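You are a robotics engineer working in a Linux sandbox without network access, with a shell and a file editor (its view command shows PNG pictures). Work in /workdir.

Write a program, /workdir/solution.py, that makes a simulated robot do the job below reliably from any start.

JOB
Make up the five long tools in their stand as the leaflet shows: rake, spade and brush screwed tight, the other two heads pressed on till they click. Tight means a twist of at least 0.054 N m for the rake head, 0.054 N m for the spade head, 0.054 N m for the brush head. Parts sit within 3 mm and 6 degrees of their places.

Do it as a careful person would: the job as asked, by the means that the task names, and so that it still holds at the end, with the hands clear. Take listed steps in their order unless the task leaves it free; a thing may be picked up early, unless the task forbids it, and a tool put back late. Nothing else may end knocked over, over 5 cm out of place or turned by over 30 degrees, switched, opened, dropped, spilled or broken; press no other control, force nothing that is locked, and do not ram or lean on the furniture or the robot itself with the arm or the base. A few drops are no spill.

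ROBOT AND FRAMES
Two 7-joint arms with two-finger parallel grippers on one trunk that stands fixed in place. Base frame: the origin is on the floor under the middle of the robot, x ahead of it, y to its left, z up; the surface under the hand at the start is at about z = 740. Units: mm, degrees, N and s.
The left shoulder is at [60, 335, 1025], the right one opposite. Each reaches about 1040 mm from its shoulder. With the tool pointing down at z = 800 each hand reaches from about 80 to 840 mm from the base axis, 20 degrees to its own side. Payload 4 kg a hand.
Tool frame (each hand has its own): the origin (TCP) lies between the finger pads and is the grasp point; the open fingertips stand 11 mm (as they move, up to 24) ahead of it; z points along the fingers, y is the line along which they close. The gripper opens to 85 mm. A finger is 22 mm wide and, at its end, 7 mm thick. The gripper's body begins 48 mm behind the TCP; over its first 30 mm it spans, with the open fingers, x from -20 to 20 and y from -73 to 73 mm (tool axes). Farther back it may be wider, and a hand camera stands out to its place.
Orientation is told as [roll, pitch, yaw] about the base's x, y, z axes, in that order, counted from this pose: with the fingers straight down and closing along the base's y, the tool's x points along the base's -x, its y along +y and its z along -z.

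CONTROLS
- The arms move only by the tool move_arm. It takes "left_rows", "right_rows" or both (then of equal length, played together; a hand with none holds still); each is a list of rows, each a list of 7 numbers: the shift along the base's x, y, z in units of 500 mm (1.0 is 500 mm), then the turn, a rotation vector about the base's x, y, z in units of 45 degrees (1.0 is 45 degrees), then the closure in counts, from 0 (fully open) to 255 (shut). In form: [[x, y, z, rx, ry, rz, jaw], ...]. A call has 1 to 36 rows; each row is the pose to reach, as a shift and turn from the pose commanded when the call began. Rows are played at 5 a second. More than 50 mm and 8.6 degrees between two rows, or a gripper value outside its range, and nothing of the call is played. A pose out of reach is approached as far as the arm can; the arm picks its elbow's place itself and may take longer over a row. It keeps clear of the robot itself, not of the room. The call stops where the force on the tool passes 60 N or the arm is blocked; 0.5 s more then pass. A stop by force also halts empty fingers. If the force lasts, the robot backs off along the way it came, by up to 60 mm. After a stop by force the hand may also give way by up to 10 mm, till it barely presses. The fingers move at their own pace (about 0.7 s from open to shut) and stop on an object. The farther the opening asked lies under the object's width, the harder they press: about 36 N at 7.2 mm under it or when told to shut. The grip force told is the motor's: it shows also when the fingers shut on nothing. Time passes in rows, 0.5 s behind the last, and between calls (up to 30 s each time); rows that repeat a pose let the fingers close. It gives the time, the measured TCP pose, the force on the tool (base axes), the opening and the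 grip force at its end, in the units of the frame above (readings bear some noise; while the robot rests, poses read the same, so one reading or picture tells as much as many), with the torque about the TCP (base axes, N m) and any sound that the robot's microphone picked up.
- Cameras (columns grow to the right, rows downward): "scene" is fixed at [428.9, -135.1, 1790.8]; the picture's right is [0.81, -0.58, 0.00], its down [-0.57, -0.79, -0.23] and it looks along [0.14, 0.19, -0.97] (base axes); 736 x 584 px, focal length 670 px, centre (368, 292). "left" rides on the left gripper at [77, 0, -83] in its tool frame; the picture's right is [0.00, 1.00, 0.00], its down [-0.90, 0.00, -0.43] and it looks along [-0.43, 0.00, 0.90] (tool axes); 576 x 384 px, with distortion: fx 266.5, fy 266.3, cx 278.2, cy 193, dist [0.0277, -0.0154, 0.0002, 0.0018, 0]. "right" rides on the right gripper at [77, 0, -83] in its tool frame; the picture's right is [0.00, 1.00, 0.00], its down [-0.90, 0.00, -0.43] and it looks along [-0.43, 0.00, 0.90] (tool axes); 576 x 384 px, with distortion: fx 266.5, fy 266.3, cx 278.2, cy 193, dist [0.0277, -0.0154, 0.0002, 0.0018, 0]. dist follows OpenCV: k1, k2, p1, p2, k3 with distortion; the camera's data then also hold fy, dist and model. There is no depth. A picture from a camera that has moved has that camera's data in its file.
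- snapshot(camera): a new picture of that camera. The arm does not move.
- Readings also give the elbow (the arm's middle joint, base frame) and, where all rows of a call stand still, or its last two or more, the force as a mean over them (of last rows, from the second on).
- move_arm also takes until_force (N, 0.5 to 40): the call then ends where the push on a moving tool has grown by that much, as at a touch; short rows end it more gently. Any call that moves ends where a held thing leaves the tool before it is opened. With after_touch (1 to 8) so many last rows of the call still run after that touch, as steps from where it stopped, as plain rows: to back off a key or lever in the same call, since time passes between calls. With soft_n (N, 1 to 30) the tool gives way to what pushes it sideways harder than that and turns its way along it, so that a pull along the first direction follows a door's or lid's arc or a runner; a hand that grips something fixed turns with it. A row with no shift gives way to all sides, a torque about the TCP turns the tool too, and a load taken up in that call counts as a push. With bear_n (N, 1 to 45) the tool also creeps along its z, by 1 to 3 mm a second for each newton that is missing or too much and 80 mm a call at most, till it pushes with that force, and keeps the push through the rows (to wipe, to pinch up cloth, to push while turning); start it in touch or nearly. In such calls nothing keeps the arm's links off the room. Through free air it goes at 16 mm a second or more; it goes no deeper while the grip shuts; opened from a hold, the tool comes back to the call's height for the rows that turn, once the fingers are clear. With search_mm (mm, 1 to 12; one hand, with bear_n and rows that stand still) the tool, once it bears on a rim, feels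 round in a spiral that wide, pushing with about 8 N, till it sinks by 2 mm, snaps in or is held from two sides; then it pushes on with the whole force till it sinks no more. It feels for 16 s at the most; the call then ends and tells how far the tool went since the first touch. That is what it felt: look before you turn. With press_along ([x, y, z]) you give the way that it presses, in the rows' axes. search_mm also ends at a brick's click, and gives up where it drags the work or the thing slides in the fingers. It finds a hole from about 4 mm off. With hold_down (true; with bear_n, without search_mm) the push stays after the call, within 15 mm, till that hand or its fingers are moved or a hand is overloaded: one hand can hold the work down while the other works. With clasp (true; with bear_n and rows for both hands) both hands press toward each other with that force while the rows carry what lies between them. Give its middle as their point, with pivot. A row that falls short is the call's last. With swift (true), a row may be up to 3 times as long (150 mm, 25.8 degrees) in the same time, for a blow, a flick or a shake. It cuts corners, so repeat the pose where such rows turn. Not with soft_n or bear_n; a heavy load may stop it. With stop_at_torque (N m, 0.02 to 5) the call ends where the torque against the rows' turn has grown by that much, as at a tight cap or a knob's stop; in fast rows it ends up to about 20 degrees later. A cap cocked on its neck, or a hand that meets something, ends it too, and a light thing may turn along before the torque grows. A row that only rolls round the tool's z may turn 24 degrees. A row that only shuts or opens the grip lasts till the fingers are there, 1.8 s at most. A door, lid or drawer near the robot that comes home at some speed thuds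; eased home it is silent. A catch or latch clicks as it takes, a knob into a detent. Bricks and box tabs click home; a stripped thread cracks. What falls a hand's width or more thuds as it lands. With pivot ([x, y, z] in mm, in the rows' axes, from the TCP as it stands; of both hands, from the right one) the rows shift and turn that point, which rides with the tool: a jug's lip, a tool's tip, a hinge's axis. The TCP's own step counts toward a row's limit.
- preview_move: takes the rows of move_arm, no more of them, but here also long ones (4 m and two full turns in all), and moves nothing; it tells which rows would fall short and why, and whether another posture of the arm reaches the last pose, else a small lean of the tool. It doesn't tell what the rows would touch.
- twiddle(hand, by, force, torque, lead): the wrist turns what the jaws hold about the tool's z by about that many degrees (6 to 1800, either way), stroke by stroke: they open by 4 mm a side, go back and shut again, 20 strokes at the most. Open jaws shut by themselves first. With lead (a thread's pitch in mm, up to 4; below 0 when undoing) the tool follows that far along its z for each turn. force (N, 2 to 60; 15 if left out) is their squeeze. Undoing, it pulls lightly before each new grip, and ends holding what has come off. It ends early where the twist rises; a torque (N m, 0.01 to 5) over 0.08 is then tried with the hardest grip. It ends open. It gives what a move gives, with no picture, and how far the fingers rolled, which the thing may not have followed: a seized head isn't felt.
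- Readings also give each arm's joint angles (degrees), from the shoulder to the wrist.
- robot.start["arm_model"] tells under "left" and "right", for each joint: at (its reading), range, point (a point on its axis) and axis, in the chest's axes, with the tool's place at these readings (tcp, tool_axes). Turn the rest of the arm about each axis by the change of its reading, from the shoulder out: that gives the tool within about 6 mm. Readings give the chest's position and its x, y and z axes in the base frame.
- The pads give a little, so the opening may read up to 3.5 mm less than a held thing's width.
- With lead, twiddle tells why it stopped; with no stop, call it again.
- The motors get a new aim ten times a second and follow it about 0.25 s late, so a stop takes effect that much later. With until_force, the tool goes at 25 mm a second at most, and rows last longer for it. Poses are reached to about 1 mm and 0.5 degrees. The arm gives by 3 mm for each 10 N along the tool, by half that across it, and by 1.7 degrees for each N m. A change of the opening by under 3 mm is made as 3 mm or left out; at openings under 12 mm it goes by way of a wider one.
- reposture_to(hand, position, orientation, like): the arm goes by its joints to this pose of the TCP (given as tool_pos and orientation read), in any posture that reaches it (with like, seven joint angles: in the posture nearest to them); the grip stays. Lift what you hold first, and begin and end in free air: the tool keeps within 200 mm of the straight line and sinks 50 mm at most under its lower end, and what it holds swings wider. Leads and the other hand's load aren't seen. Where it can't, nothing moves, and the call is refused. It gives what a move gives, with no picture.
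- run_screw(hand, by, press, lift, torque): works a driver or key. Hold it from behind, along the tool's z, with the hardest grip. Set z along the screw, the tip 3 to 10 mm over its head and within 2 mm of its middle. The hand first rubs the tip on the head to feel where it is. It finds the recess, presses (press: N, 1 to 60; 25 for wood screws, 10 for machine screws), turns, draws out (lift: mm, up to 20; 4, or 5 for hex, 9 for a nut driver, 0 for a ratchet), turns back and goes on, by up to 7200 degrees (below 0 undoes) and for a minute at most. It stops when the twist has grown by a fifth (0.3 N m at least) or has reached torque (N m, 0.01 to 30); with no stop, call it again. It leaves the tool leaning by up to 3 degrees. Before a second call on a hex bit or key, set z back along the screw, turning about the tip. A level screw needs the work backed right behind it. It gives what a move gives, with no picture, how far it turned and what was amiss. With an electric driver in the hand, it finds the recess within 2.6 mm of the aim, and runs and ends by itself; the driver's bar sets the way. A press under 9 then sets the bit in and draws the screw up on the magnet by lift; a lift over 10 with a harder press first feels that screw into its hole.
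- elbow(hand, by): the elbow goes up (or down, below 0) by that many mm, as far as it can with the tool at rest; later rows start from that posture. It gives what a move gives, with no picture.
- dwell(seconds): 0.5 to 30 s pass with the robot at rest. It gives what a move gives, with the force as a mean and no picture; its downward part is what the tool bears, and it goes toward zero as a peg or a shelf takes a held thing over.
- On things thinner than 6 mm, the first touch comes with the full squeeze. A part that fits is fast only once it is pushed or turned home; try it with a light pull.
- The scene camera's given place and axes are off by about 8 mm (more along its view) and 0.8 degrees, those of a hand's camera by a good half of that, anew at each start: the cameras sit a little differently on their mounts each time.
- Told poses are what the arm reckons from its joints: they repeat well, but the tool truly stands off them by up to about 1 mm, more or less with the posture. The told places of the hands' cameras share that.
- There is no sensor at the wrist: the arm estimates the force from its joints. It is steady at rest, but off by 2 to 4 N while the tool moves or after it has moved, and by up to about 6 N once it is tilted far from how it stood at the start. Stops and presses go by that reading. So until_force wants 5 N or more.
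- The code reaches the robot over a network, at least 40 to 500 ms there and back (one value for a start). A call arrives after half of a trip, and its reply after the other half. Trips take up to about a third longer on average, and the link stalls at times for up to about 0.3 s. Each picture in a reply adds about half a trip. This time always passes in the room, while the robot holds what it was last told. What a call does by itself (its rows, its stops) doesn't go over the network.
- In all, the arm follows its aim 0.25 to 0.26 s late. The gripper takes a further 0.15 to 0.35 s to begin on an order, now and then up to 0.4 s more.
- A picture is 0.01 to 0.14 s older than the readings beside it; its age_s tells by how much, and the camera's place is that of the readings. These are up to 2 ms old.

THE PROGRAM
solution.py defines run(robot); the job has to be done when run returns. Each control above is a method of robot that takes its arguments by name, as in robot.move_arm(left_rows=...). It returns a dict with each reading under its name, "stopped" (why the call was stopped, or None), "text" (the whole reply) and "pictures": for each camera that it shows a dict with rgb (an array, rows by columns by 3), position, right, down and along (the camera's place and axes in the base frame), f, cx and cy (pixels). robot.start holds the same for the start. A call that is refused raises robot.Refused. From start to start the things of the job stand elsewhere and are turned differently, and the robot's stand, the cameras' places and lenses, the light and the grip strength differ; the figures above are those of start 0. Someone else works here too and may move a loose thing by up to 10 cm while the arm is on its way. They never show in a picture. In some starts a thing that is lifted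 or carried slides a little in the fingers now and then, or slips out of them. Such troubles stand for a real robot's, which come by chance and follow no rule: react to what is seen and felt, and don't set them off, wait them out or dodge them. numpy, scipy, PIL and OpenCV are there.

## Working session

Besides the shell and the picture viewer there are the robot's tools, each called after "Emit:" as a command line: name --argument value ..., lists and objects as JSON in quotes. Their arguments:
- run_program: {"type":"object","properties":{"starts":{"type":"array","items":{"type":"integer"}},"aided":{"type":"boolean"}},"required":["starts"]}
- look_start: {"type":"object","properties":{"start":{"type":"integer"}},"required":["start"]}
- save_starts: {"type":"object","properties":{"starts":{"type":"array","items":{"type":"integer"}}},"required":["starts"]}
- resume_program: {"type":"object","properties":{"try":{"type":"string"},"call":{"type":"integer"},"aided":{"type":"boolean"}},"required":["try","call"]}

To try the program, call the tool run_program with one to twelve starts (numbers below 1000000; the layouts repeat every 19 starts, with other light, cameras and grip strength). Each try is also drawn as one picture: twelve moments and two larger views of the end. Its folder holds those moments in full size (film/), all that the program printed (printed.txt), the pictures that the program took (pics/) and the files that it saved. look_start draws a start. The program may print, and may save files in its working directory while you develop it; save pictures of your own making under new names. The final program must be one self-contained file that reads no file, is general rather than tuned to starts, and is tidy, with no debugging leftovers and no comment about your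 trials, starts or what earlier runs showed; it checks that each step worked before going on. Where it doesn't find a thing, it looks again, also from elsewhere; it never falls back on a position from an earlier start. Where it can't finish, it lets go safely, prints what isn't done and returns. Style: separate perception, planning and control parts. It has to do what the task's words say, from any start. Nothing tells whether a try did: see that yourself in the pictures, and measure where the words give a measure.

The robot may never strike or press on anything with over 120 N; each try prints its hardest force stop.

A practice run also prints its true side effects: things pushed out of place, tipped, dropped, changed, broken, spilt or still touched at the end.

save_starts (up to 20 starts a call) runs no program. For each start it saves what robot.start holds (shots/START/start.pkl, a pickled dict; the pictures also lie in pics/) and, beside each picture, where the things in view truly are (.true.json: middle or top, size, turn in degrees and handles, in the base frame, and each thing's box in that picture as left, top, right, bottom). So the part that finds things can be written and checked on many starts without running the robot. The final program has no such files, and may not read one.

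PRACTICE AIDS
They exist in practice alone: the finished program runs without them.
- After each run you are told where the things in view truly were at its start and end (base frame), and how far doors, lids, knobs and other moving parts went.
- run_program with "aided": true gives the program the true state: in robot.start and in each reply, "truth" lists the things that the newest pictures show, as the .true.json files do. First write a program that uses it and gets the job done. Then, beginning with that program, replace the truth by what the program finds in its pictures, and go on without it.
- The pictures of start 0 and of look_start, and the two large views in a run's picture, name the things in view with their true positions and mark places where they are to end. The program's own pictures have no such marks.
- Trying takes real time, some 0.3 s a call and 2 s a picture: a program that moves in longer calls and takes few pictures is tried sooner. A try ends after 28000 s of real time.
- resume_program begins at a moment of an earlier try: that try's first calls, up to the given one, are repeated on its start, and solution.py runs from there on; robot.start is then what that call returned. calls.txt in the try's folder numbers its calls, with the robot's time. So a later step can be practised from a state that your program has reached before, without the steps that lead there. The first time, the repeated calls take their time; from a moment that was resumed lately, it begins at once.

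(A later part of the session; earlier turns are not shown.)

```bash
cd /workdir/src; cat a_geom.py b_things.py s1_picture.py
```

```text
"""Makes up the five long tools in their stand: handles, ferrules, screw-on heads, press-on heads.

The file has four parts: geometry and the parts' sizes, perception, planning, and control.
Lengths are in mm, angles in degrees, forces in N, all in the robot's base frame unless said otherwise.
"""
import warnings
from copy import copy
from dataclasses import dataclass, field, replace
from functools import lru_cache
from itertools import islice

import cv2
import numpy as np
from scipy import ndimage
from scipy.optimize import least_squares
from scipy.spatial.transform import Rotation

# ======================================================================================================
# Geometry
# ======================================================================================================

X, Y, Z = np.eye(3)
FINGERS_DOWN = np.diag([-1.0, 1.0, -1.0])


def unit(v):
    v = np.asarray(v, float)
    return v / np.linalg.norm(v, axis=-1, keepdims=True)


def heading(deg):
    return np.array([np.cos(np.radians(deg)), np.sin(np.radians(deg)), 0.0])


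def bearing(v):
    return float(np.degrees(np.arctan2(v[1], v[0])))


def wrap(deg):
    return (deg + 180.0) % 360.0 - 180.0


def turn(axis, deg):
    return Rotation.from_rotvec(np.radians(deg) * unit(axis)).as_matrix()


def from_rpy(rpy):
    return Rotation.from_euler("xyz", rpy, degrees=True).as_matrix() @ FINGERS_DOWN


def to_rpy(R):
    with warnings.catch_warnings(action="ignore"):  # a level tool has many equally good sets of angles
        return Rotation.from_matrix(R @ FINGERS_DOWN).as_euler("xyz", degrees=True)


def tool_axes(camera_side, lean=0.0, roll=0.0):
    """Fingers down with the camera towards the bearing `camera_side`; `lean` swings the fingers that way too."""
    return from_rpy([0.0, lean, camera_side + 180.0]) @ turn(X, roll)


@dataclass(frozen=True, eq=False)
class Pose:
    p: np.ndarray
    R: np.ndarray

    def shifted(self, d):
        return Pose(self.p + d, self.R)

    def turned(self, R, about=None):
        about = self.p if about is None else about
        return Pose(about + R @ (self.p - about), R @ self.R)

    def world(self, local):
        return self.p + np.asarray(local, float) @ self.R.T

    def local(self, world):
        return (np.asarray(world, float) - self.p) @ self.R

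    def way_to(self, other):
        """The shift and the rotation vector (degrees) that lead to the other pose."""
        return other.p - self.p, Rotation.from_matrix(other.R @ self.R.T).as_rotvec(degrees=True)


# ======================================================================================================
# The kit, and what is known of the workplace
# ======================================================================================================

COLOURS = ("red", "yellow", "green", "blue", "white")
SLOTS = range(5)
TABLE = 740.0
STAND_HALF, STAND_HEIGHT = np.array([147.0, 40.0]), 42.0
HOLE_PITCH, HOLE_ROW, HOLE_SIDE, HOLE_DEPTH, DOT_ROW, DOT_RADIUS = 55.0, 8.0, 16.7, 32.0, -20.0, 8.0
GRIP_LENGTH, SHAFT_END, SHAFT_RADIUS, STUD_RADIUS = 80.0, 150.0, 4.0, 2.5
SOCKET_LENGTH, SOCKET_RADIUS = 14.0, 6.75
LEAFLET_HALF, LEAFLET_LENGTH, LEAFLET_SLOPE = 210.0, 345.0, 51.0


@dataclass(frozen=True)
class Kind:
    """A sort of part. Lengths along it count from its base: the butt of a handle, the mouth of a head."""
    name: str
    role: str
    slot: int
    length: float
    width: float        # across the fingers, where it is gripped
    hold: float         # how far along it the fingers may reach
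    bulk: tuple         # the greatest half width and half thickness
    rest: tuple         # height of the base and slope of the axis as it lies on the table
    screwed: bool = False


HANDLES = [Kind(f"{colour} handle", "handle", slot, 160.0, 16.0, 77.0, (8.0, 8.0), (8.0, 0.0))
           for slot, colour in enumerate(COLOURS)]
FERRULE = Kind("ferrule", "ferrule", -1, 15.0, 16.0, 19.0, (8.0, 8.0), (8.0, 0.0))
RAKE = Kind("rake", "head", 0, 44.0, 13.5, 15.5, (14.0, 6.75), (9.3, -11.0), screwed=True)
SPADE = Kind("spade", "head", 1, 52.0, 13.5, 15.5, (12.0, 6.75), (8.9, -9.0), screwed=True)
BRUSH = Kind("brush", "head", 2, 40.0, 13.5, 15.5, (7.5, 7.5), (6.75, 1.0), screwed=True)
TAMPER = Kind("tamper", "head", 3, 42.0, 13.5, 11.5, (13.5, 13.5), (7.9, 7.5))
WIPER = Kind("wiper", "head", 4, 46.0, 13.5, 13.5, (14.0, 8.0), (8.0, 0.0))
HEADS = [RAKE, SPADE, BRUSH, TAMPER, WIPER]


@dataclass(frozen=True, eq=False)
class Part:
    """A part and its frame: the origin is its base, z its axis, y the way in which it is widest."""
    kind: Kind
    pose: Pose

    @staticmethod
    def lying(kind, middle, direction):
        height, slope = kind.rest
        R = turn(Z, direction) @ turn(Y, 90.0 - slope)
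        base = np.array([*middle[:2], 0.0]) - R[:, 2] * kind.length / 2
        return Part(kind, Pose(np.array([*base[:2], TABLE + height]), R))

    @staticmethod
    def standing(kind, base, facing=0.0):
        return Part(kind, Pose(np.asarray(base, float), turn(Z, facing)))

    @property
    def axis(self):
        return self.pose.R[:, 2]

    @property
    def upright(self):
        return self.axis[2] > 0.7

    @property
    def middle(self):
        return self.at(self.kind.length / 2)

    def at(self, length):
        return self.pose.p + length * self.axis

    def held_by(self, tool):
        """The same part, told in the tool's frame."""
        return Part(self.kind, Pose(tool.local(self.pose.p), tool.R.T @ self.pose.R))

    def carried_to(self, tool):
        """A part told in the tool's frame, now in the base frame."""
        return Part(self.kind, Pose(tool.world(self.pose.p), tool.R @ self.pose.R))


@dataclass(frozen=True, eq=False)
class Stand:
    """The middle of the stand's top, and the bearing from its red end to its white end."""
    top: np.ndarray
    yaw: float

    @property
    def pose(self):
        return Pose(self.top, turn(Z, self.yaw))

    @property
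    def inward(self):
        """The bearing, square to the row of holes, that leads away from the robot."""
        return wrap(2 * (self.yaw + 90.0)) / 2

    def hole(self, slot):
        return self.pose.world([(slot - 2) * HOLE_PITCH, HOLE_ROW, 0.0])

    def dot(self, slot):
        return self.pose.world([(slot - 2) * HOLE_PITCH, DOT_ROW, 0.6])

    def seated(self, kind, slot):
        """A part as it sits when it is home."""
        height = {"handle": 0.0, "ferrule": GRIP_LENGTH, "head": SHAFT_END}[kind.role] - HOLE_DEPTH
        return Part.standing(kind, self.hole(slot) + height * Z, self.inward)


@dataclass
class World:
    """What is known of the workplace. The first values are cautious limits that hold until it has been seen."""
    front: float = 300.0        # x of the table's edge
    wall: float = 470.0         # y of the wall on the left
    border: float = -450.0      # y where the neighbour's mat begins
    leaflet: tuple = (np.array([760.0, 0.0]), 0.0, 600.0)   # middle of its foot, bearing of its lean, half width
    stand: Stand = None
    loose: list = field(default_factory=list)
    fitted: set = field(default_factory=set)                # (role, slot)

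    def without(self, part):
        return replace(self, loose=[other for other in self.loose if other is not part])

    def in_stand(self):
        kinds = {"handle": HANDLES, "ferrule": [FERRULE] * 5, "head": HEADS}
        return [self.stand.seated(kinds[role][slot], slot) for role, slot in sorted(self.fitted)]


# ======================================================================================================
# Perception: pictures, and the outlines of things in them
# ======================================================================================================

class Picture:
    """A picture of a hand's camera. `fix` corrects the camera's told place (mm) and axes (degrees)."""

    def __init__(self, data, tool, opening, fix):
        self.tone = np.log(np.asarray(data["rgb"], np.float32) + 16.0)  # a colour cast only shifts these values
        self.tool, self.opening = tool, opening
        self.focal = np.array([data["f"], data.get("fy", data["f"])])
        self.centre, self.lens = np.array([data["cx"], data["cy"]]), np.array(data.get("dist", np.zeros(5)), float)
        axes = Rotation.from_matrix(np.array([data["right"], data["down"], data["along"]]).T).as_matrix()
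        self.told = Pose(np.array(data["position"], float), axes)
        self.correct(fix)

    def correct(self, fix):
        """Sets the camera's place, and marks what the fingers hide from there."""
        self.eye = self.corrected(fix)
        self.clear = np.ones(self.tone.shape[:2], np.float32)
        margin = 0.5 if self.opening < 40.0 else 2.5 if np.any(fix) else 7.0
        self.clear = self.behind([self.tool.world(corners) for corners in finger_bodies(self.opening)], margin).clear

    def corrected(self, fix):
        return Pose(self.told.world(fix[:3]), self.told.R @ Rotation.from_rotvec(fix[3:], degrees=True).as_matrix())

    def behind(self, bodies, margin=2.0):
        """The same picture, less what some convex bodies (arrays of corners) hide."""
        rest = copy(self)
        rest.clear = self.clear.copy()
        for corners in bodies:
            corners = np.linspace(corners, corners[:, None], 5).reshape(-1, 3) if len(corners) < 20 else corners
            local = self.eye.local(corners)
            corners = corners[local[:, 2] > np.abs(local[:, :2]).max(axis=1) / 1.5]
            if len(corners) > 2:
                hull = cv2.convexHull(self.project(corners).round().astype(np.int32))
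                cv2.fillConvexPoly(rest.clear, hull, 0)
                cv2.polylines(rest.clear, [hull], True, 0, 1 + round(2 * margin / self.pixel_size(corners.mean(axis=0))))
        return rest

    def project(self, points, eye=None):
        local = (eye or self.eye).local(points)
        x, y = np.moveaxis((local[..., :2] / np.maximum(local[..., 2:], 1.0)).clip(-1.5, 1.5), -1, 0)
        k1, k2, p1, p2, k3 = self.lens
        r2 = x * x + y * y
        gain = 1 + r2 * (k1 + r2 * (k2 + r2 * k3))
        bent = [x * gain + 2 * p1 * x * y + p2 * (r2 + 2 * x * x), y * gain + p1 * (r2 + 2 * y * y) + 2 * p2 * x * y]
        return np.stack(bent, -1) * self.focal + self.centre

    def pixel_size(self, point):
        return max(self.eye.local(point)[2], 30.0) / self.focal[0]

    def read(self, pixels):
        """The tones at a table of pixels, and whether each is in plain view."""
        pixels = np.asarray(pixels, np.float32)
        return (cv2.remap(self.tone, pixels, None, cv2.INTER_LINEAR, borderMode=cv2.BORDER_REPLICATE),
                cv2.remap(self.clear, pixels, None, cv2.INTER_LINEAR) > 0.99)

    def sample(self, points):
        return self.read(self.project(points))

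    def grey(self, stand):
        """The tone of the mat round the stand."""
        points = grid(np.arange(-220.0, 130.0, 8.0), np.arange(-270.0, 400.0, 8.0), TABLE) + stand.top * [1, 1, 0]
        tones, seen = self.behind([stand_corners(stand)]).sample(points)
        tones = tones[seen] if seen.sum() > 30 else self.tone[::8, ::8].reshape(-1, 3)
        warmth = tones[:, 0] - tones[:, 2]
        return np.median(tones[warmth <= np.percentile(warmth, 15) + 0.15], axis=0)


def grid(xs, ys, z):
    return np.stack(np.broadcast_arrays(xs[:, None], ys[None, :], z), -1)


def shifted(image, di, dj):
    """An image whose element [i, j] is the given one's [i + di, j + dj]."""
    return np.roll(image, (-round(di), -round(dj)), (0, 1))


def box(x, y, low, high):
    return np.array([[i * x, j * y, z] for i in (-1, 1) for j in (-1, 1) for z in (low, high)], float)


def turned_body(*rings):
    """The corners of a round body, from its (length along, radius) pairs."""
    return np.array([r * heading(a) + s * Z for s, r in rings for a in range(0, 360, 15)])


def finger_bodies(opening):
    """The fingers and their links as convex bodies in the tool's frame."""
    h, tip = opening / 2, fingertip(opening)
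    knee, heel = finger_links(opening)
    finger = [np.r_[box(11.0, 3.5, tip - 1.0, tip) + (h + 3.5) * Y, box(11.0, 6.5, tip - 38.0, tip - 9.0) + (h + 6.5) * Y],
              np.r_[box(19.0, 8.0, tip - 52.0, tip - 37.0) + (h + 8.0) * Y, box(19.0, 8.0, -85.0, -75.0) + 13.0 * Y],
              np.r_[box(14.5, 7.5, -7.5, 9.0) + [0.0, *knee], box(14.5, 7.5, -7.5, 7.5) + [0.0, *heel]]]
    return [body * [1, side, 1] for body in finger for side in (-1, 1)]


def stand_corners(stand):
    return stand.pose.world(box(*STAND_HALF, -STAND_HEIGHT, 0.0))


@lru_cache(maxsize=None)
def bodies_of(kind):
    """A part as convex bodies: (material, corners in the part's frame)."""
    if kind.role == "handle":
        return [(COLOURS[kind.slot], box(8.0, 8.0, 0.0, GRIP_LENGTH)),
                ("wood", turned_body((GRIP_LENGTH, SHAFT_RADIUS), (SHAFT_END - 3.0, SHAFT_RADIUS), (SHAFT_END, 3.3))),
                ("brass", turned_body((SHAFT_END, STUD_RADIUS), (kind.length - 1.5, STUD_RADIUS), (kind.length, 1.2)))]
    if kind is FERRULE:
        return [("copper", turned_body((0.0, 8.0), (15.0, 8.0))),
                ("bore", turned_body((15.0, 5.3))), ("bore", turned_body((0.0, 5.3)))]
    blade = np.array([[x, side * y, s] for s, y in ((17, 6.5), (22.5, 12), (38.5, 11.4), (52, 0))
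                      for side in (-1, 1) for x in (-1, 1)])
    sponge = np.concatenate([box(8.0, 10.5, 20.5, 42.5), box(4.5, 14.0, 20.5, 42.5), box(4.5, 10.5, 17.0, 46.0),
                             box(6.6, 12.6, 18.4, 44.6), box(7.0, 13.0, 20.5, 42.5), box(7.0, 10.5, 18.0, 45.0)])
    bulk = {RAKE: [("steel", box(1.5, 14.0, 17.0, 27.0))]
            + [("tine", box(1.2, 1.2, 27.0, 44.0) + y * Y) for y in np.linspace(-12.8, 12.8, 5)],
            SPADE: [("steel", blade)],
            BRUSH: [("bristle", turned_body((17.0, 5.5), (40.0, 7.5)))],
            TAMPER: [("cork", turned_body((17.0, 10.6), (41.0, 13.5), (42.0, 12.5)))],
            WIPER: [("sponge", sponge)]}[kind]
    return [("brass", turned_body((0.0, SOCKET_RADIUS), (SOCKET_LENGTH, SOCKET_RADIUS), (17.0, 5.5)))] + bulk


def bodies_at(part):
    return [(material, part.pose.world(corners)) for material, corners in bodies_of(part.kind)]


def corners_of(parts):
    return [corners for part in parts for _, corners in bodies_at(part)]


# Next to the mat's grey: the range of lightness, of red less green, and of green less blue.
MATERIALS = {
    "red": ((-1.2, 0.6), (0.3, 1.6), (-0.3, 0.25)),
    "yellow": ((-0.8, 0.6), (-0.05, 0.4), (0.45, 1.9)),
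    "green": ((-1.2, 0.5), (-1.1, -0.18), (0.1, 0.9)),
    "blue": ((-1.2, 0.6), (-1.0, -0.12), (-1.0, -0.25)),
    "white": ((0.1, 1.2), (-0.1, 0.08), (-0.25, 0.08)),
    "wood": ((-0.5, 0.7), (0.03, 0.35), (0.12, 0.6)),
    "brass": ((-1.2, 0.6), (0.1, 0.65), (0.4, 1.6)),
    "copper": ((-1.4, 0.6), (0.25, 1.1), (0.0, 0.8)),
    "bore": ((-2.2, -0.5), (-0.1, 1.0), (-0.2, 0.6)),
    "steel": ((-0.4, 1.2), (-0.1, 0.1), (-0.22, 0.12)),
    "tine": ((-0.7, 1.2), (-0.1, 0.12), (-0.22, 0.15)),
    "bristle": ((-2.2, -0.55), (-0.15, 0.15), (-0.25, 0.1)),
    "cork": ((-0.2, 0.7), (0.05, 0.3), (0.15, 0.6)),
    "sponge": ((-0.6, 0.6), (0.1, 0.8), (0.6, 1.9)),
}
SHADES = np.array([[1 / 3, 1, 0], [1 / 3, -1, 1], [1 / 3, 0, -1]], np.float32)


def likeness(tones, ranges):
    """How well tones, taken from the mat's, suit a material's ranges: 0 to 1."""
    ranges = np.asarray(ranges, np.float32)
    shades = tones @ SHADES
    out = np.maximum(np.maximum(ranges[..., 0] - shades, shades - ranges[..., 1]), 0) / np.float32([0.3, 0.12, 0.14])
    return np.exp(-np.square(out).sum(-1))


def edginess(step):
    """How clear an edge a step in tone makes: 0 to 1."""
    size = np.sqrt(np.square(step).mean(-1))
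    return size / (size + 0.2)


@dataclass(frozen=True, eq=False)
class Outline:
    """Points on the edges that an eye sees, their outward directions, points well inside, and the material there."""
    points: np.ndarray
    outward: np.ndarray
    inner: np.ndarray
    ranges: np.ndarray

    @staticmethod
    def of(bodies, eye, spacing):
        centre = np.mean([corners.mean(axis=0) for _, corners in bodies], axis=0)
        distance, view = np.linalg.norm(centre - eye), unit(centre - eye)
        plane = np.linalg.svd(view[None])[2][1:]

        def flat(points):
            return (points - eye) @ plane.T * (distance / ((points - eye) @ view))[:, None]

        nearer, columns = [], []
        for material, corners in sorted(bodies, key=lambda body: np.linalg.norm(body[1].mean(axis=0) - eye)):
            ring = corners[cv2.convexHull(flat(corners).astype(np.float32), returnPoints=False)[:, 0]]
            ring = np.r_[ring, ring[:1]]
            starts, sides = flat(ring)[:-1], np.diff(flat(ring), axis=0)
            lengths = np.linalg.norm(sides, axis=1) + 1e-9
            normals = sides[:, ::-1] * [1, -1] / lengths[:, None]
            ends = np.cumsum(lengths)
            along = np.arange(spacing / 2, ends[-1], spacing)
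            side = np.searchsorted(ends, along)
            points = ring[side + 1] + (ring[side] - ring[side + 1]) * ((ends[side] - along) / lengths[side])[:, None]
            shown = np.ones(len(points), bool)
            for other_starts, other_normals in nearer:
                shown &= ((flat(points)[:, None] - other_starts) * other_normals).sum(-1).max(axis=1) > 0.3
            nearer.append((starts, normals))
            outward = normals[side] @ plane
            depth = np.minimum(((flat(points) - flat(corners).mean(axis=0)) * normals[side]).sum(-1), 3.5)
            ranges = np.broadcast_to(MATERIALS[material], (len(points), 3, 2))
            columns.append([column[shown] for column in (points, outward, points - depth[:, None] * outward, ranges)])
        return Outline(*(np.concatenate(column) for column in zip(*columns)))

    def match(self, picture, move, grey=None):
        """For each of a batch of motions: how well each point lies on an edge of its colour, and whether it shows."""
        pixels = picture.project(move(self.points))
        across = unit(picture.project(self.points + 0.1 * self.outward) - picture.project(self.points))
        (inside, seen), (outside, also_seen) = picture.read(pixels - across), picture.read(pixels + across)
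        quality = edginess(inside - outside)
        if grey is not None:
            quality *= 0.3 + 0.7 * likeness(picture.sample(move(self.inner))[0] - grey, self.ranges)
        return quality, seen & also_seen


def search(score, spans, steps, finest):
    """The best offsets within some spans: a grid of the given steps first, then finer ones round the best."""
    steps = np.array(steps, float)
    axes = [np.arange(-np.ceil(span / step), np.ceil(span / step) + 1) for span, step in zip(spans, steps)]
    offsets = np.stack(np.meshgrid(*axes, indexing="ij"), -1).reshape(-1, len(steps)) * steps
    around = np.stack(np.meshgrid(*[(0, -1, 1)] * len(steps), indexing="ij"), -1).reshape(-1, len(steps))
    best = offsets[np.argmax(score(offsets))]
    for _ in range(25):
        choice = np.argmax(score(best + around * steps / 2))
        best = best + around[choice] * steps / 2
        if choice == 0:
            steps = steps / 2
        if steps[0] <= finest:
            break
    return best
```

```bash
cd /workdir/src; cat s2_stand.py s4_parts.py
```

```text
# ======================================================================================================
# Perception: the stand, the cameras' true places, and the bounds of the workplace
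# ======================================================================================================

# The step in tone from the stand's wood to each of its dots, and to a hole.
DOT_STEPS = unit([[0.15, -0.8, -0.45], [0.2, 0.45, -0.45], [-0.85, 0.05, -0.05], [-0.7, -0.05, 0.7], [0.15, 0.45, 0.9]])
HOLE_STEP = unit([-1.0, -0.9, -0.6])
MARKS = [(np.array([(slot - 2) * HOLE_PITCH, DOT_ROW, 0.6]), DOT_STEPS[slot]) for slot in SLOTS] + \
        [(np.array([(slot - 2) * HOLE_PITCH, HOLE_ROW, 0.0]), HOLE_STEP) for slot in SLOTS]
BARE_WOOD = 17.0    # of the table's top, round the mat
CELL = 2.0
XS, YS = np.arange(300.0, 1040.0, CELL), np.arange(-560.0, 740.0, CELL)


def blend(pictures, z, maps_of):
    """Maps over the level z, as a mean of the pictures' own in which the nearest count most, and where any is known."""
    points, total, weights = grid(XS, YS, z), 0.0, 1e-9
    for picture in pictures:
        tones, seen = picture.sample(points)
        seen = cv2.erode(seen.astype(np.uint8), np.ones((3, 3)))
        weight = (seen * (300.0 / np.linalg.norm(points - picture.eye.p, axis=-1)) ** 8).astype(np.float32)
        total, weights = total + np.array(maps_of(picture, tones)) * weight, weights + weight
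    return total / weights, weights > 1e-4


def find_stand(pictures):
    """Looks all over for the row of dots and holes."""
    def spots(_, tones):
        middle = cv2.blur(tones, (5, 5))
        steps = np.array([middle - shifted(cv2.blur(tones, (2, 2)), *(6.5 * heading(a)[:2])) for a in range(0, 360, 45)])
        return [np.sort(steps @ np.float32(step), axis=0)[1].clip(0.0, 0.3) for step in (*DOT_STEPS, HOLE_STEP)]

    maps = [cv2.GaussianBlur(cv2.dilate(image, np.ones((2, 2))), (0, 0), 1.0)
            for image in blend(pictures, TABLE + STAND_HEIGHT, spots)[0]]
    found = []
    for yaw in np.arange(-180.0, 180.0, 3.0):
        score = sum(shifted(maps[min(i, 5)], *(turn(Z, yaw) @ place / CELL)[:2]) * (1.0 if i < 5 else 0.4)
                    for i, (place, _) in enumerate(MARKS))
        i, j = np.unravel_index(np.argmax(score), score.shape)
        found.append((score[i, j], XS[i], YS[j], yaw))
    score, x, y, yaw = max(found)
    return Stand(np.array([x, y, TABLE + STAND_HEIGHT]), yaw) if score > 0.45 else None


def stand_marks(picture, stand, span):
    """The dots and empty holes that show, as rows of their place on the stand and their pixel."""
    square = np.array([HOLE_SIDE / 2 * (heading(a) + share * heading(a + 90)) for a in range(0, 360, 90)
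                       for share in np.linspace(-0.7, 0.7, 6)])
    shapes = [(DOT_RADIUS * turned_body((0, 1)), turned_body((0, 1))),
              (square, np.repeat([heading(a) for a in range(0, 360, 90)], 6, axis=0))]
    marks = []
    for i, (place, step) in enumerate(MARKS):
        rim, outward = shapes[i >= 5]
        pixels = picture.project(stand.pose.world(place + rim))
        across = unit(picture.project(stand.pose.world(place + rim + 0.1 * outward)) - pixels)

        def steps(offsets):
            (inside, seen), (outside, also_seen) = (picture.read(pixels + offsets[:, None] + side * across) for side in (-1, 1))
            return (inside - outside) @ step * (seen & also_seen)

        size = picture.pixel_size(stand.pose.world(place))
        offset = search(lambda offsets: np.sqrt(steps(offsets).clip(0.0, None)).mean(axis=1), [span / size] * 2, [1.5] * 2, 0.1)
        if np.percentile(steps(offset[None]), 12) > 0.1:
            marks.append([*place, *(picture.project(stand.pose.world(place)) + offset)])
    return np.array(marks).reshape(-1, 5)


def adjust(pictures, stand, span, fix=None):
    """Fits the stand, and with `fix` also the camera's correction, to the marks. Gives (stand, fix, marks used)."""
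    marks = [stand_marks(picture, stand, span) for picture in pictures]

    def errors(values):
        pose = Stand(stand.top + values[:3], stand.yaw + values[3]).pose
        eyes = [picture.eye if fix is None else picture.corrected(values[4:]) for picture in pictures]
        return [picture.project(pose.world(seen[:, :3]), eye) - seen[:, 3:] for picture, seen, eye in zip(pictures, marks, eyes)]

    def residuals(values):
        height = stand.top[2] + values[2] - TABLE - STAND_HEIGHT
        doubts = [values[2] * 10.0, *values[[0, 1, 3]] / 100] if fix is None else [height * 2.0, *values[4:] / 30]
        return np.r_[np.concatenate(errors(values)).ravel(), doubts]

    values = least_squares(residuals, np.r_[np.zeros(4), [] if fix is None else fix], loss="cauchy", f_scale=0.7).x
    used = int((np.linalg.norm(np.concatenate(errors(values)), axis=1) < 1.2).sum())
    return Stand(stand.top + values[:3], stand.yaw + values[3]), values[4:], used


def calibrate(pictures, stand):
    """A camera's correction and the stand's place, from the camera's views of the stand; None if they are too poor."""
    fix = np.zeros(6)
    for span in (12.0, 4.0):
        stand, fix, used = adjust(pictures, stand, span, fix)
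        for picture in pictures:
            picture.correct(fix)
    return (fix, stand) if used >= 20 else None


def refit_stand(pictures, world):
    """The stand's place if it still is about where it was, else None."""
    tools = corners_of(world.in_stand())
    stand, _, used = adjust([picture.behind(tools, 1.5) for picture in pictures], world.stand, 6.0)
    return stand if used >= 2 else None


def find_limits(pictures, world):
    """The world with the table's edge, the wall, the neighbour's mat and the leaflet, as far as they show."""
    def shades(picture, tones):
        return np.moveaxis((tones - picture.grey(world.stand)) @ SHADES, -1, 0)

    def mat_ends(share, places, start, way):
        """The first of the places, going one way from the start, where hardly any of the grey mat shows."""
        beyond = places[(share < 0.15) & (way * (places - start) > 0)]
        return beyond[::way][0] if len(beyond) else places[::way][-1]

    (light, red, yellow), known = blend([p.behind([stand_corners(world.stand)], 6.0) for p in pictures], TABLE, shades)
    mat, (x, y, _) = known & (red + yellow < 0.13) & (light > -0.7), world.stand.top
    across = mat[(XS > 480) & (XS < 780)].mean(axis=0)
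    along = mat[:, (YS > y - 250) & (YS < y + 400)].mean(axis=1)
    return replace(world, wall=mat_ends(across, YS, y + 170, 1) + BARE_WOOD, border=mat_ends(across, YS, y - 170, -1),
                   front=mat_ends(along, XS, x - 60, -1) - BARE_WOOD, leaflet=find_leaflet(light, known) or world.leaflet)


def find_leaflet(light, known):
    """Its foot is a long straight edge with white paper behind it."""
    rise = (shifted(light, 1.5, 0) + shifted(light, 4, 0) - shifted(light, -1.5, 0) - shifted(light, -4, 0)) / 2
    rise = (rise.clip(0.0, 0.25) * (shifted(light, 2, 0) > 0.05) * shifted(known, 4, 0) * shifted(known, -4, 0))
    found = []
    for lean in np.arange(-25.0, 25.1, 0.5):
        slope = -np.tan(np.radians(lean))
        level = cv2.warpAffine(rise.astype(np.float32), np.array([[1, 0, 0], [slope, 1, -slope * len(YS) / 2]]),
                               rise.shape[::-1], flags=cv2.WARP_INVERSE_MAP | cv2.INTER_LINEAR)
        score = cv2.blur(level, (round(2 * LEAFLET_HALF * np.cos(np.radians(lean)) / CELL), 1)) * (XS > 650)[:, None]
        i, j = np.unravel_index(np.argmax(score), score.shape)
        found.append((score[i, j], XS[i] + slope * (YS[j] - YS.mean()), YS[j], lean))
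    score, x, y, lean = max(found)
    return (np.array([x, y]), lean, LEAFLET_HALF + 10.0) if score > 0.13 else None


# ======================================================================================================
# Perception: parts on the table, in the hand and in the stand
# ======================================================================================================

def motion(about, shifts, turns):
    """A batch of rigid motions, as a function of points; the turns are rotation vectors in degrees."""
    R = Rotation.from_rotvec(turns, degrees=True).as_matrix()
    return lambda points: (points - about) @ R.transpose(0, 2, 1) + (about + shifts)[:, None]


def fit_part(views, part, about, freedoms, spans, steps, bodies=slice(None)):
    """Moves a part till its outline suits the views, which are (picture, the mat's tone) pairs. Each of the
    freedoms is a shift and a turn about a point. Gives (quality from 0 to 1, part)."""
    freedoms = np.array(freedoms, float)
    outlines = [Outline.of(bodies_at(part)[bodies], picture.eye.p, max(2.0 * picture.pixel_size(part.middle), part.kind.length / 45))
                for picture, _ in views]

    def quality(offsets):
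        move = motion(about, *np.hsplit(offsets @ freedoms, 2))
        matches = [outline.match(picture, move, grey) for outline, (picture, grey) in zip(outlines, views)]
        good, seen = (np.concatenate(column, axis=1) for column in zip(*matches))
        return (good * seen).sum(axis=1) / np.maximum(seen.sum(axis=1), 0.5 * len(outlines[0].points))

    best = search(quality, spans, steps, 0.12)
    shift, twist = np.split(best @ freedoms, 2)
    pose = part.pose.turned(Rotation.from_rotvec(twist, degrees=True).as_matrix(), about).shifted(shift)
    return float(quality(best[None])[0]), Part(part.kind, pose)


def table_views(pictures, world):
    """The pictures less what the stand and its tools hide, each with the mat's tone."""
    hiding = [stand_corners(world.stand), *corners_of(world.in_stand())]
    return [(picture.behind(hiding, 3.0), picture.grey(world.stand)) for picture in pictures]


def fit_loose(views, part, span):
    """Fits a part on the table in the two views that show it best."""
    def merit(view):
        seen = view[0].sample(np.concatenate(corners_of([part]))[None])[1].mean()
        return seen ** 3 / np.linalg.norm(view[0].eye.p - part.middle) ** 2

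    views = sorted(views, key=merit, reverse=True)[:2]
    views = [view for view in views if merit(view) >= 0.35 * merit(views[0])]
    swing = 100.0 / part.kind.length
    freedoms = [[*X, 0, 0, 0], [*Y, 0, 0, 0], [0, 0, 0, *(swing * Z)]][:2 if part.upright else 3]
    return fit_part(views, part, part.middle, freedoms, [span, span, 3.0], [1.5] * len(freedoms))


def candidates(views, world, shapes):
    """Likely places of parts; the shapes are those parts at the origin, pointing along x."""
    materials = sorted({material for shape in shapes for material, _ in bodies_of(shape.kind)})
    greys = {picture: grey for picture, grey in views}

    def maps_of(picture, tones):
        edges = [edginess(shifted(tones, i, j) - shifted(tones, -i, -j)) for i, j in ((1, 0), (1, 1), (0, 1), (-1, 1))]
        return edges + [likeness(tones - greys[picture], MATERIALS[material]) for material in materials]

    maps, known = blend(list(greys), TABLE + 8.0, maps_of)
    foot, lean, half = world.leaflet
    places = grid(XS, YS, 0.0)
    sheet = Pose(np.array([*foot, 0.0]), turn(Z, lean)).local(places)
    allowed = known & ((sheet[..., 0] < -4.0) | (np.abs(sheet[..., 1]) > half)) & (places[..., 0] > world.front - 15.0) \
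        & (places[..., 1] < world.wall - 5.0) & (places[..., 1] > world.border - 130.0)
    busy = cv2.blur(maps[:4].mean(axis=0), (13, 13)) * allowed
    for shape in shapes:
        material, corners = bodies_at(shape)[0]
        anchor = corners.mean(axis=0) * [1, 1, 0]
        rank = cv2.blur(maps[4 + materials.index(material)], (5, 5)) * busy
        cells = np.argpartition(-rank.ravel(), 3000)[:3000]
        outline = Outline.of(bodies_at(shape), [0.0, 0.0, 1e4], max(3.0, shape.kind.length / 25))
        layers = [4 + [MATERIALS[m] for m in materials].index(tuple(map(tuple, r))) for r in outline.ranges]
        directions = [0.0] if shape.upright else np.arange(0.0, 360.0, 4.0 if shape.kind.role == "handle" else 12.0)

        def looked_up(layer, points, direction):
            i, j = ((points - anchor) @ turn(Z, direction).T / CELL).round().astype(int).T[:2]
            return maps.take(cells[:, None] + (np.array(layer) * len(XS) + i) * len(YS) + j, mode="clip")

        scores = []
        for direction in directions:
            bins = np.round([(bearing(n) + direction) / 45.0 for n in outline.outward]).astype(int) % 4
            colours = looked_up(layers, outline.inner, direction)
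            scores.append((looked_up(bins, outline.points, direction) * (0.3 + 0.7 * colours)).mean(axis=1))
        spots, best = places.reshape(-1, 3)[cells], np.max(scores, axis=0)
        for _ in range(14 if shape.kind is FERRULE else 2 if shape.kind.role == "handle" else 5):
            k = np.argmax(best)
            spin_by = turn(Z, directions[np.argmax(scores, axis=0)[k]])
            yield Part(shape.kind, shape.pose.turned(spin_by, anchor).shifted(spots[k] - anchor))
            best[np.linalg.norm(spots - spots[k], axis=1) < 14.0] = -1.0


def find_parts(pictures, world, wanted):
    """Those of the wanted kinds (one entry for each part) that show on the table."""
    views = table_views(pictures, world)
    shapes = [Part.lying(kind, np.zeros(2), 0.0) for kind in dict.fromkeys(wanted)]
    shapes += [Part.standing(FERRULE, TABLE * Z)] if FERRULE in wanted else []
    fits = [fit_loose(views, part, 3.0) for part in candidates(views, world, shapes)]
    found, wanted = [], list(wanted)
    for quality, part in sorted(fits, key=lambda fit: fit[0], reverse=True):
        if quality > 0.25 and part.kind in wanted and all(apart(part, other) for other in found):
            found.append(part)
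            wanted.remove(part.kind)
    return found


def apart(a, b):
    first, second = (np.linspace(part.at(4.0), part.at(part.kind.length - 4.0), 25) for part in (a, b))
    return np.linalg.norm(first[:, None] - second, axis=-1).min() > 9.0
```

```bash
cd /workdir/src; cat p1_space.py kin.py p2_motion.py
```

```text
# ======================================================================================================
# Planning: the robot's shape, the room it has, and its postures
# ======================================================================================================

FINGER_HALF_WIDTH, FINGER_THICKNESS = 11.0, 7.0
CAMERA_PLACE = np.array([77.0, 0.0, -83.0])


def fingertip(opening):
    """How far the fingertips stand ahead of the TCP: they swing back as they open."""
    return np.sqrt(57.15 ** 2 - (opening / 2 - 5.0) ** 2) - 32.5


def finger_links(opening):
    """The (y, z) of the two joints of a finger's outer link."""
    return (opening / 2 + 18 + 0.06 * opening, fingertip(opening) - 48), (55 + 0.11 * opening, -65 - 0.35 * opening)


def beads(a, b, radius, count):
    """Spheres (x, y, z, radius) in a row."""
    return np.c_[np.linspace(a, b, count), np.full(count, radius)]


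@lru_cache(maxsize=None)
def hand_shape(opening):
    """The hand as spheres in the tool's frame."""
    h, tip = opening / 2, fingertip(opening)
    knee, heel = finger_links(opening)
    finger = [beads([x, h + y, tip - back], [x, h + y, tip - 37], 1.5, 7)
              for x in (-9.5, -3.0, 3.0, 9.5) for y, back in ((1.5, 1.5), (5.5, 1.5), (8.5, 7.0))]
    for x in (-1, 1):
        finger += [beads([7 * x, *knee], [7 * x, *heel], 7.5, 7), beads([6 * x, *heel], [6 * x, 30, -92], 9, 4),
                   beads([13 * x, h + 7, tip - 44], [13 * x, 13, -80], 7.5, 7)]
    finger = np.concatenate(finger)
    body = [beads([0, -12, -68], [0, 12, -68], 21, 2), beads([0, -22, -92], [0, 22, -92], 26, 2),
            beads([0, 0, -122], [0, 0, -180], 42, 4), beads([0, 0, -205], [0, 0, -310], 50, 4),
            beads([83, 0, -101], [83, 0, -101], 22, 1), beads([48, 0, -121], [64, 0, -114], 10, 2),
            beads([57, -28, -158], [57, 28, -158], 23, 4), beads([-38, 0, -102], [-38, 0, -102], 26, 1)]
    return np.concatenate([finger, finger * [1, -1, 1, 1], *body])


def part_shape(part):
    """A part as spheres."""
    kind = part.kind
    if kind.role == "handle":
        return np.r_[beads(part.at(6), part.at(74), 11, 7), beads(part.at(85), part.at(157), 4.5, 10)]
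    if kind.role == "ferrule":
        return beads(part.middle, part.middle, 10, 1)
    return np.r_[beads(part.at(6), part.at(12), 8, 2), beads(part.at(26), part.at(kind.length - 9), kind.bulk[0], 3)]


def placed(spheres, p, R):
    """Spheres of the tool's frame at one tool pose or at an array of them."""
    centres = spheres[:, :3] @ np.swapaxes(R, -1, -2) + p[..., None, :]
    return np.concatenate([centres, np.broadcast_to(spheres[:, 3:], centres.shape[:-1] + (1,))], -1)


def arm_shape(joints):
    """Upper arm and forearm as spheres, from the joints' points."""
    shoulder, elbow, wrist = (joints[..., i, None, :] for i in (1, 3, 5))
    share = np.linspace(0.25, 1.0, 6)[:, None]
    centres = np.concatenate([shoulder + share * (elbow - shoulder), elbow + share * (wrist - elbow)], -2)
    return np.concatenate([centres, np.full(centres.shape[:-1] + (1,), 62.0)], -1)


def block(pose, low, high, rounding=0.0):
    """An obstacle: the box between two corners of a frame, grown all round by `rounding`."""
    low, high = np.array(low, float), np.array(high, float)
    return pose.world((low + high) / 2), pose.R, (high - low) / 2, rounding


def part_blocks(part):
    kind, (w, t) = part.kind, part.kind.bulk
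    if kind.role == "handle":
        return [block(part.pose, [-t, -w, 0], [t, w, GRIP_LENGTH]),
                block(part.pose, [0, 0, GRIP_LENGTH], [0, 0, kind.length - SHAFT_RADIUS], SHAFT_RADIUS)]
    if kind.role == "ferrule":
        return [block(part.pose, [-3, -3, 4], [3, 3, kind.length - 4], 5.0)]
    return [block(part.pose, [-3, -3, 3], [3, 3, 16], 4.0),
            block(part.pose, [3 - t, 3 - w, 19], [t - 3, w - 3, kind.length - 2], 3.0)]


def stand_block(stand):
    return block(stand.pose, [*-STAND_HALF, -STAND_HEIGHT], [*STAND_HALF, 0.0])


def room_blocks(world):
    floor = Pose(np.zeros(3), np.eye(3))
    foot, lean, half = world.leaflet
    sheet = Pose(np.array([*foot, TABLE]), turn(Z, lean) @ turn(Y, 90.0 - LEAFLET_SLOPE))
    return [block(floor, [world.front - 20, -2000, 0], [2000, 2000, TABLE - 8]),
            block(floor, [-1000, world.wall, 0], [2000, 2000, 3000], 10.0),
            block(floor, [world.front, -2000, 0], [2000, world.border - 150, TABLE + 170]),
            block(floor, [-200, -430, 0], [160, 430, 900], 10.0),
            block(sheet, [0, -half, -50], [150, half, LEAFLET_LENGTH], 6.0)]


def obstacles(world):
    blocks = room_blocks(world) + [b for part in world.loose for b in part_blocks(part)]
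    if world.stand is not None:
        blocks += [stand_block(world.stand)] + [b for part in world.in_stand() for b in part_blocks(part)]
    return blocks


def arm_blocks(chain, q):
    """An arm at rest, as an obstacle for the other one."""
    p, R, joints, _ = chain.forward(q)
    hand = np.r_[beads([0, 0, -20], [0, 0, -20], 75, 1), beads([25, 0, -100], [0, 0, -260], 85, 3)]
    return [(ball[:3], np.eye(3), np.zeros(3), ball[3]) for ball in np.r_[placed(hand, p, R), arm_shape(joints)[2:]]]


class Space:
    """Tells how much room there is between spheres and a set of obstacles."""

    def __init__(self, blocks):
        centres, R, self.half, self.rounding = (np.array(column, np.float32) for column in zip(*blocks))
        self.axes = R.transpose(1, 2, 0).reshape(3, -1)
        self.offsets = np.einsum("mi,mij->jm", centres, R)

    def room(self, spheres):
        spheres = spheres.astype(np.float32)
        local = (spheres[..., :3] @ self.axes).reshape(spheres.shape[:-1] + self.offsets.shape) - self.offsets
        out = np.abs(local) - self.half.T
        distance = np.sqrt(np.square(np.maximum(out, 0)).sum(-2)) + np.minimum(out.max(-2), 0) - self.rounding
        return (distance.min(-1) - spheres[..., 3]).min(-1)


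def spin(axis, rad):
    """Rotation matrices about one axis, for an array of angles."""
    k = np.array([[0, -axis[2], axis[1]], [axis[2], 0, -axis[0]], [-axis[1], axis[0], 0]])
    rad = np.asarray(rad)[..., None, None]
    return np.eye(3) + np.sin(rad) * k + (1 - np.cos(rad)) * (k @ k)


class Chain:
    """Kinematics of one arm, which points straight up when all joints are at zero."""

    def __init__(self, model, chest):
        self.low, self.high = np.array(model["range"], float).T
        self.points, self.axes = np.array(model["point"]) + chest, unit(model["axis"])
        self.tcp, self.tool = np.array(model["tcp"]) + chest, np.array(model["tool_axes"]).T
        self.tcp, self.tool, self.points, self.axes = self.forward(-np.array(model["at"], float))
        self.signs = np.sign(self.axes.sum(axis=1))
        self.shoulder = self.points[1]
        self.upper, self.fore, self.hand = np.diff([*self.points[1::2, 2], self.tcp[2]])

    def forward(self, q):
        """Tool place, tool axes, joint points and joint axes, for one posture or an array of them."""
        q = np.radians(q)
        R, t = np.broadcast_to(np.eye(3), q.shape[:-1] + (3, 3)), np.zeros(q.shape[:-1] + (3,))
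        points, axes = [], []
        for i in range(7):
            points.append(R @ self.points[i] + t)
            axes.append(R @ self.axes[i])
            R = R @ spin(self.axes[i], q[..., i])
            t = points[-1] - R @ self.points[i]
        return R @ self.tcp + t, R @ self.tool, np.stack(points, -2), np.stack(axes, -2)

    def stretch(self, pose):
        """How much farther the wrist could still get from the shoulder."""
        return self.upper + self.fore - np.linalg.norm(pose.p - self.hand * pose.R[:, 2] - self.shoulder)

    def slack(self, q):
        return np.minimum(q - self.low, self.high - q).min(axis=-1)

    def postures(self, pose, swivels=np.radians(np.arange(-100, 101, 10))):
        """Rough postures for a pose: the elbow at each swivel, the wrist bent either way."""
        wrist = pose.p - self.hand * pose.R[:, 2]
        d = np.linalg.norm(wrist - self.shoulder)
        along = (self.upper ** 2 - self.fore ** 2 + d * d) / (2 * d)
        if abs(along) >= self.upper:
            return np.empty((0, 7))
        n = (wrist - self.shoulder) / d
        up = unit(Z - n * n[2])
        ring = np.outer(np.cos(swivels), up) + np.outer(np.sin(swivels), np.cross(n, up))
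        upper = n * along + ring * np.sqrt(self.upper ** 2 - along ** 2)
        R, angles = np.eye(3), []
        for link in (upper, n * d - upper):
            v = unit(np.einsum("...ji,...j->...i", R, link))
            angles += [np.arctan2(v[:, 1], v[:, 0]), np.arccos(v[:, 2])]
            R = R @ spin(Z, angles[-2]) @ spin(Y, angles[-1])
        M = R.transpose(0, 2, 1) @ pose.R @ self.tool.T
        q = [np.stack(angles + [np.arctan2(s * M[:, 1, 2], s * M[:, 0, 2]), s * np.arccos(M[:, 2, 2].clip(-1, 1)),
                                np.arctan2(s * M[:, 2, 1], -s * M[:, 2, 0])], 1) for s in (1, -1)]
        return np.degrees(np.concatenate(q)) * self.signs

    def settle(self, q, pose, rounds=12):
        """The postures nearest to q that reach the pose, and whether each got there."""
        q = np.array(q, float)
        for _ in range(rounds):
            p, R, points, axes = self.forward(q)
            twist = Rotation.from_matrix(pose.R @ np.swapaxes(R, -1, -2)).as_rotvec()
            error = np.concatenate([pose.p - p, 300 * twist], -1)
            if np.abs(error).max() < 0.05:
                break
            J = np.concatenate([np.cross(axes, p[..., None, :] - points), 300 * axes], -1)
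            weights = np.linalg.solve(np.swapaxes(J, -1, -2) @ J + 25 * np.eye(6), error[..., None])
            q = q + np.degrees((J @ weights)[..., 0]).clip(-20, 20)
        return q, np.abs(error).max(axis=-1) < 1.0


class Reach:
    """Postures and routes for one arm, with one shape of hand and load, among one set of obstacles."""

    def __init__(self, chain, blocks, opening, load=None):
        self.chain, self.space = chain, Space(blocks)
        self.shape = hand_shape(round(opening))
        if load is not None:
            self.shape = np.r_[self.shape, part_shape(load)]

    def hand_room(self, poses):
        p, R = np.array([pose.p for pose in poses]), np.array([pose.R for pose in poses])
        return float(self.space.room(placed(self.shape, p, R)).min())

    def room(self, q):
        p, R, joints, _ = self.chain.forward(q)
        return self.space.room(np.concatenate([placed(self.shape, p, R), arm_shape(joints)], -2))

    def postures(self, poses, near=None):
        """(cost, posture) for the first pose from which the arm can go on through the others, the best first."""
        chain = self.chain
        if min(chain.stretch(pose) for pose in poses) < 10.0:
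            return []
        q = chain.postures(poses[0])
        q = q[chain.slack(q) > 5.0]
        cost, good, first = 0.3 * np.abs(q[:, 2]), np.ones(len(q), bool), None
        for pose in poses if len(q) else ():
            q, there = chain.settle(q, pose)
            first = q if first is None else first
            slack, room = chain.slack(q), self.space.room(arm_shape(chain.forward(q)[2]))
            good &= there & (slack > 5.0) & (room > 5.0)
            strain = np.maximum(25 - slack, 0) + np.maximum(25 - np.abs(q[:, 5]), 0) + np.maximum(40 - room, 0) / 2
            cost = cost + 2 * strain / len(poses)
        if near is not None and len(q):
            cost = cost + 0.1 * np.abs(first - near).sum(axis=1)
        return [(cost[i], first[i]) for i in np.argsort(cost) if good[i]]

    def route(self, start, goal):
        """Postures that lead from one posture to another in short legs and touch nothing, or None."""
        need = min(10.0, self.room(start) - 1.0, self.room(goal) - 1.0)
        exits, entries = self._detours(start, need), self._detours(goal, need)
        ways = sorted(((a + b + np.linalg.norm(pa - pb), i, j) for i, (a, pa, _) in enumerate(exits)
                       for j, (b, pb, _) in enumerate(entries)))
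        for _, i, j in ways:
            a, b = exits[i][2], entries[j][2]
            middle = self._legs(a[-1] if a else start, b[-1] if b else goal, need)
            if middle is not None:
                return a + middle + (b[-2::-1] + [goal] if b else [])
        return None

    def _detours(self, q, need):
        """(length, end, legs) of the clear ways from a posture up and back into more open air."""
        p, R = self.chain.forward(q)[:2]
        high = max(TABLE + 260 - p[2], 30.0)
        ways = [(0.0, p, [])]
        for shift in ([0, 0, 60], [-70, 0, 20], [0, 0, high], [-70, 0, high], [-140, 0, 60], [0, 0, high + 70]):
            pose = Pose(p + shift, R)
            end, there = self.chain.settle(q, pose) if self.chain.stretch(pose) > 5.0 else (q, False)
            legs = self._legs(q, end, need) if there else None
            if legs is not None:
                ways.append((np.linalg.norm(shift), pose.p, legs))
        return ways

    def _legs(self, start, goal, need):
        """Blends the joints but keeps the TCP on the straight line."""
        chain = self.chain
        p0, p1 = chain.forward(start)[0], chain.forward(goal)[0]
        count = max(1, int(np.ceil(max(np.abs(goal - start).max() / 50, np.linalg.norm(p1 - p0) / 300))))
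        legs, last = [], start
        for share in np.arange(1, count + 1) / count:
            q = start + share * (goal - start)
            if share < 1.0:
                pose = Pose(p0 + share * (p1 - p0), chain.forward(q)[1])
                bent, there = chain.settle(q, pose)
                q = bent if there and chain.slack(bent) > 3.0 and np.abs(bent - q).max() < 30.0 else q
            steps = np.linspace(last, q, 4 + int(np.abs(q - last).sum() / 4))
            heights = chain.forward(steps)[0][:, 2]
            if chain.slack(q) < 3.0 or heights.min() < min(heights[[0, -1]]) - 35 or self.room(steps).min() < need:
                return None
            legs.append(q)
            last = q
        return legs
```

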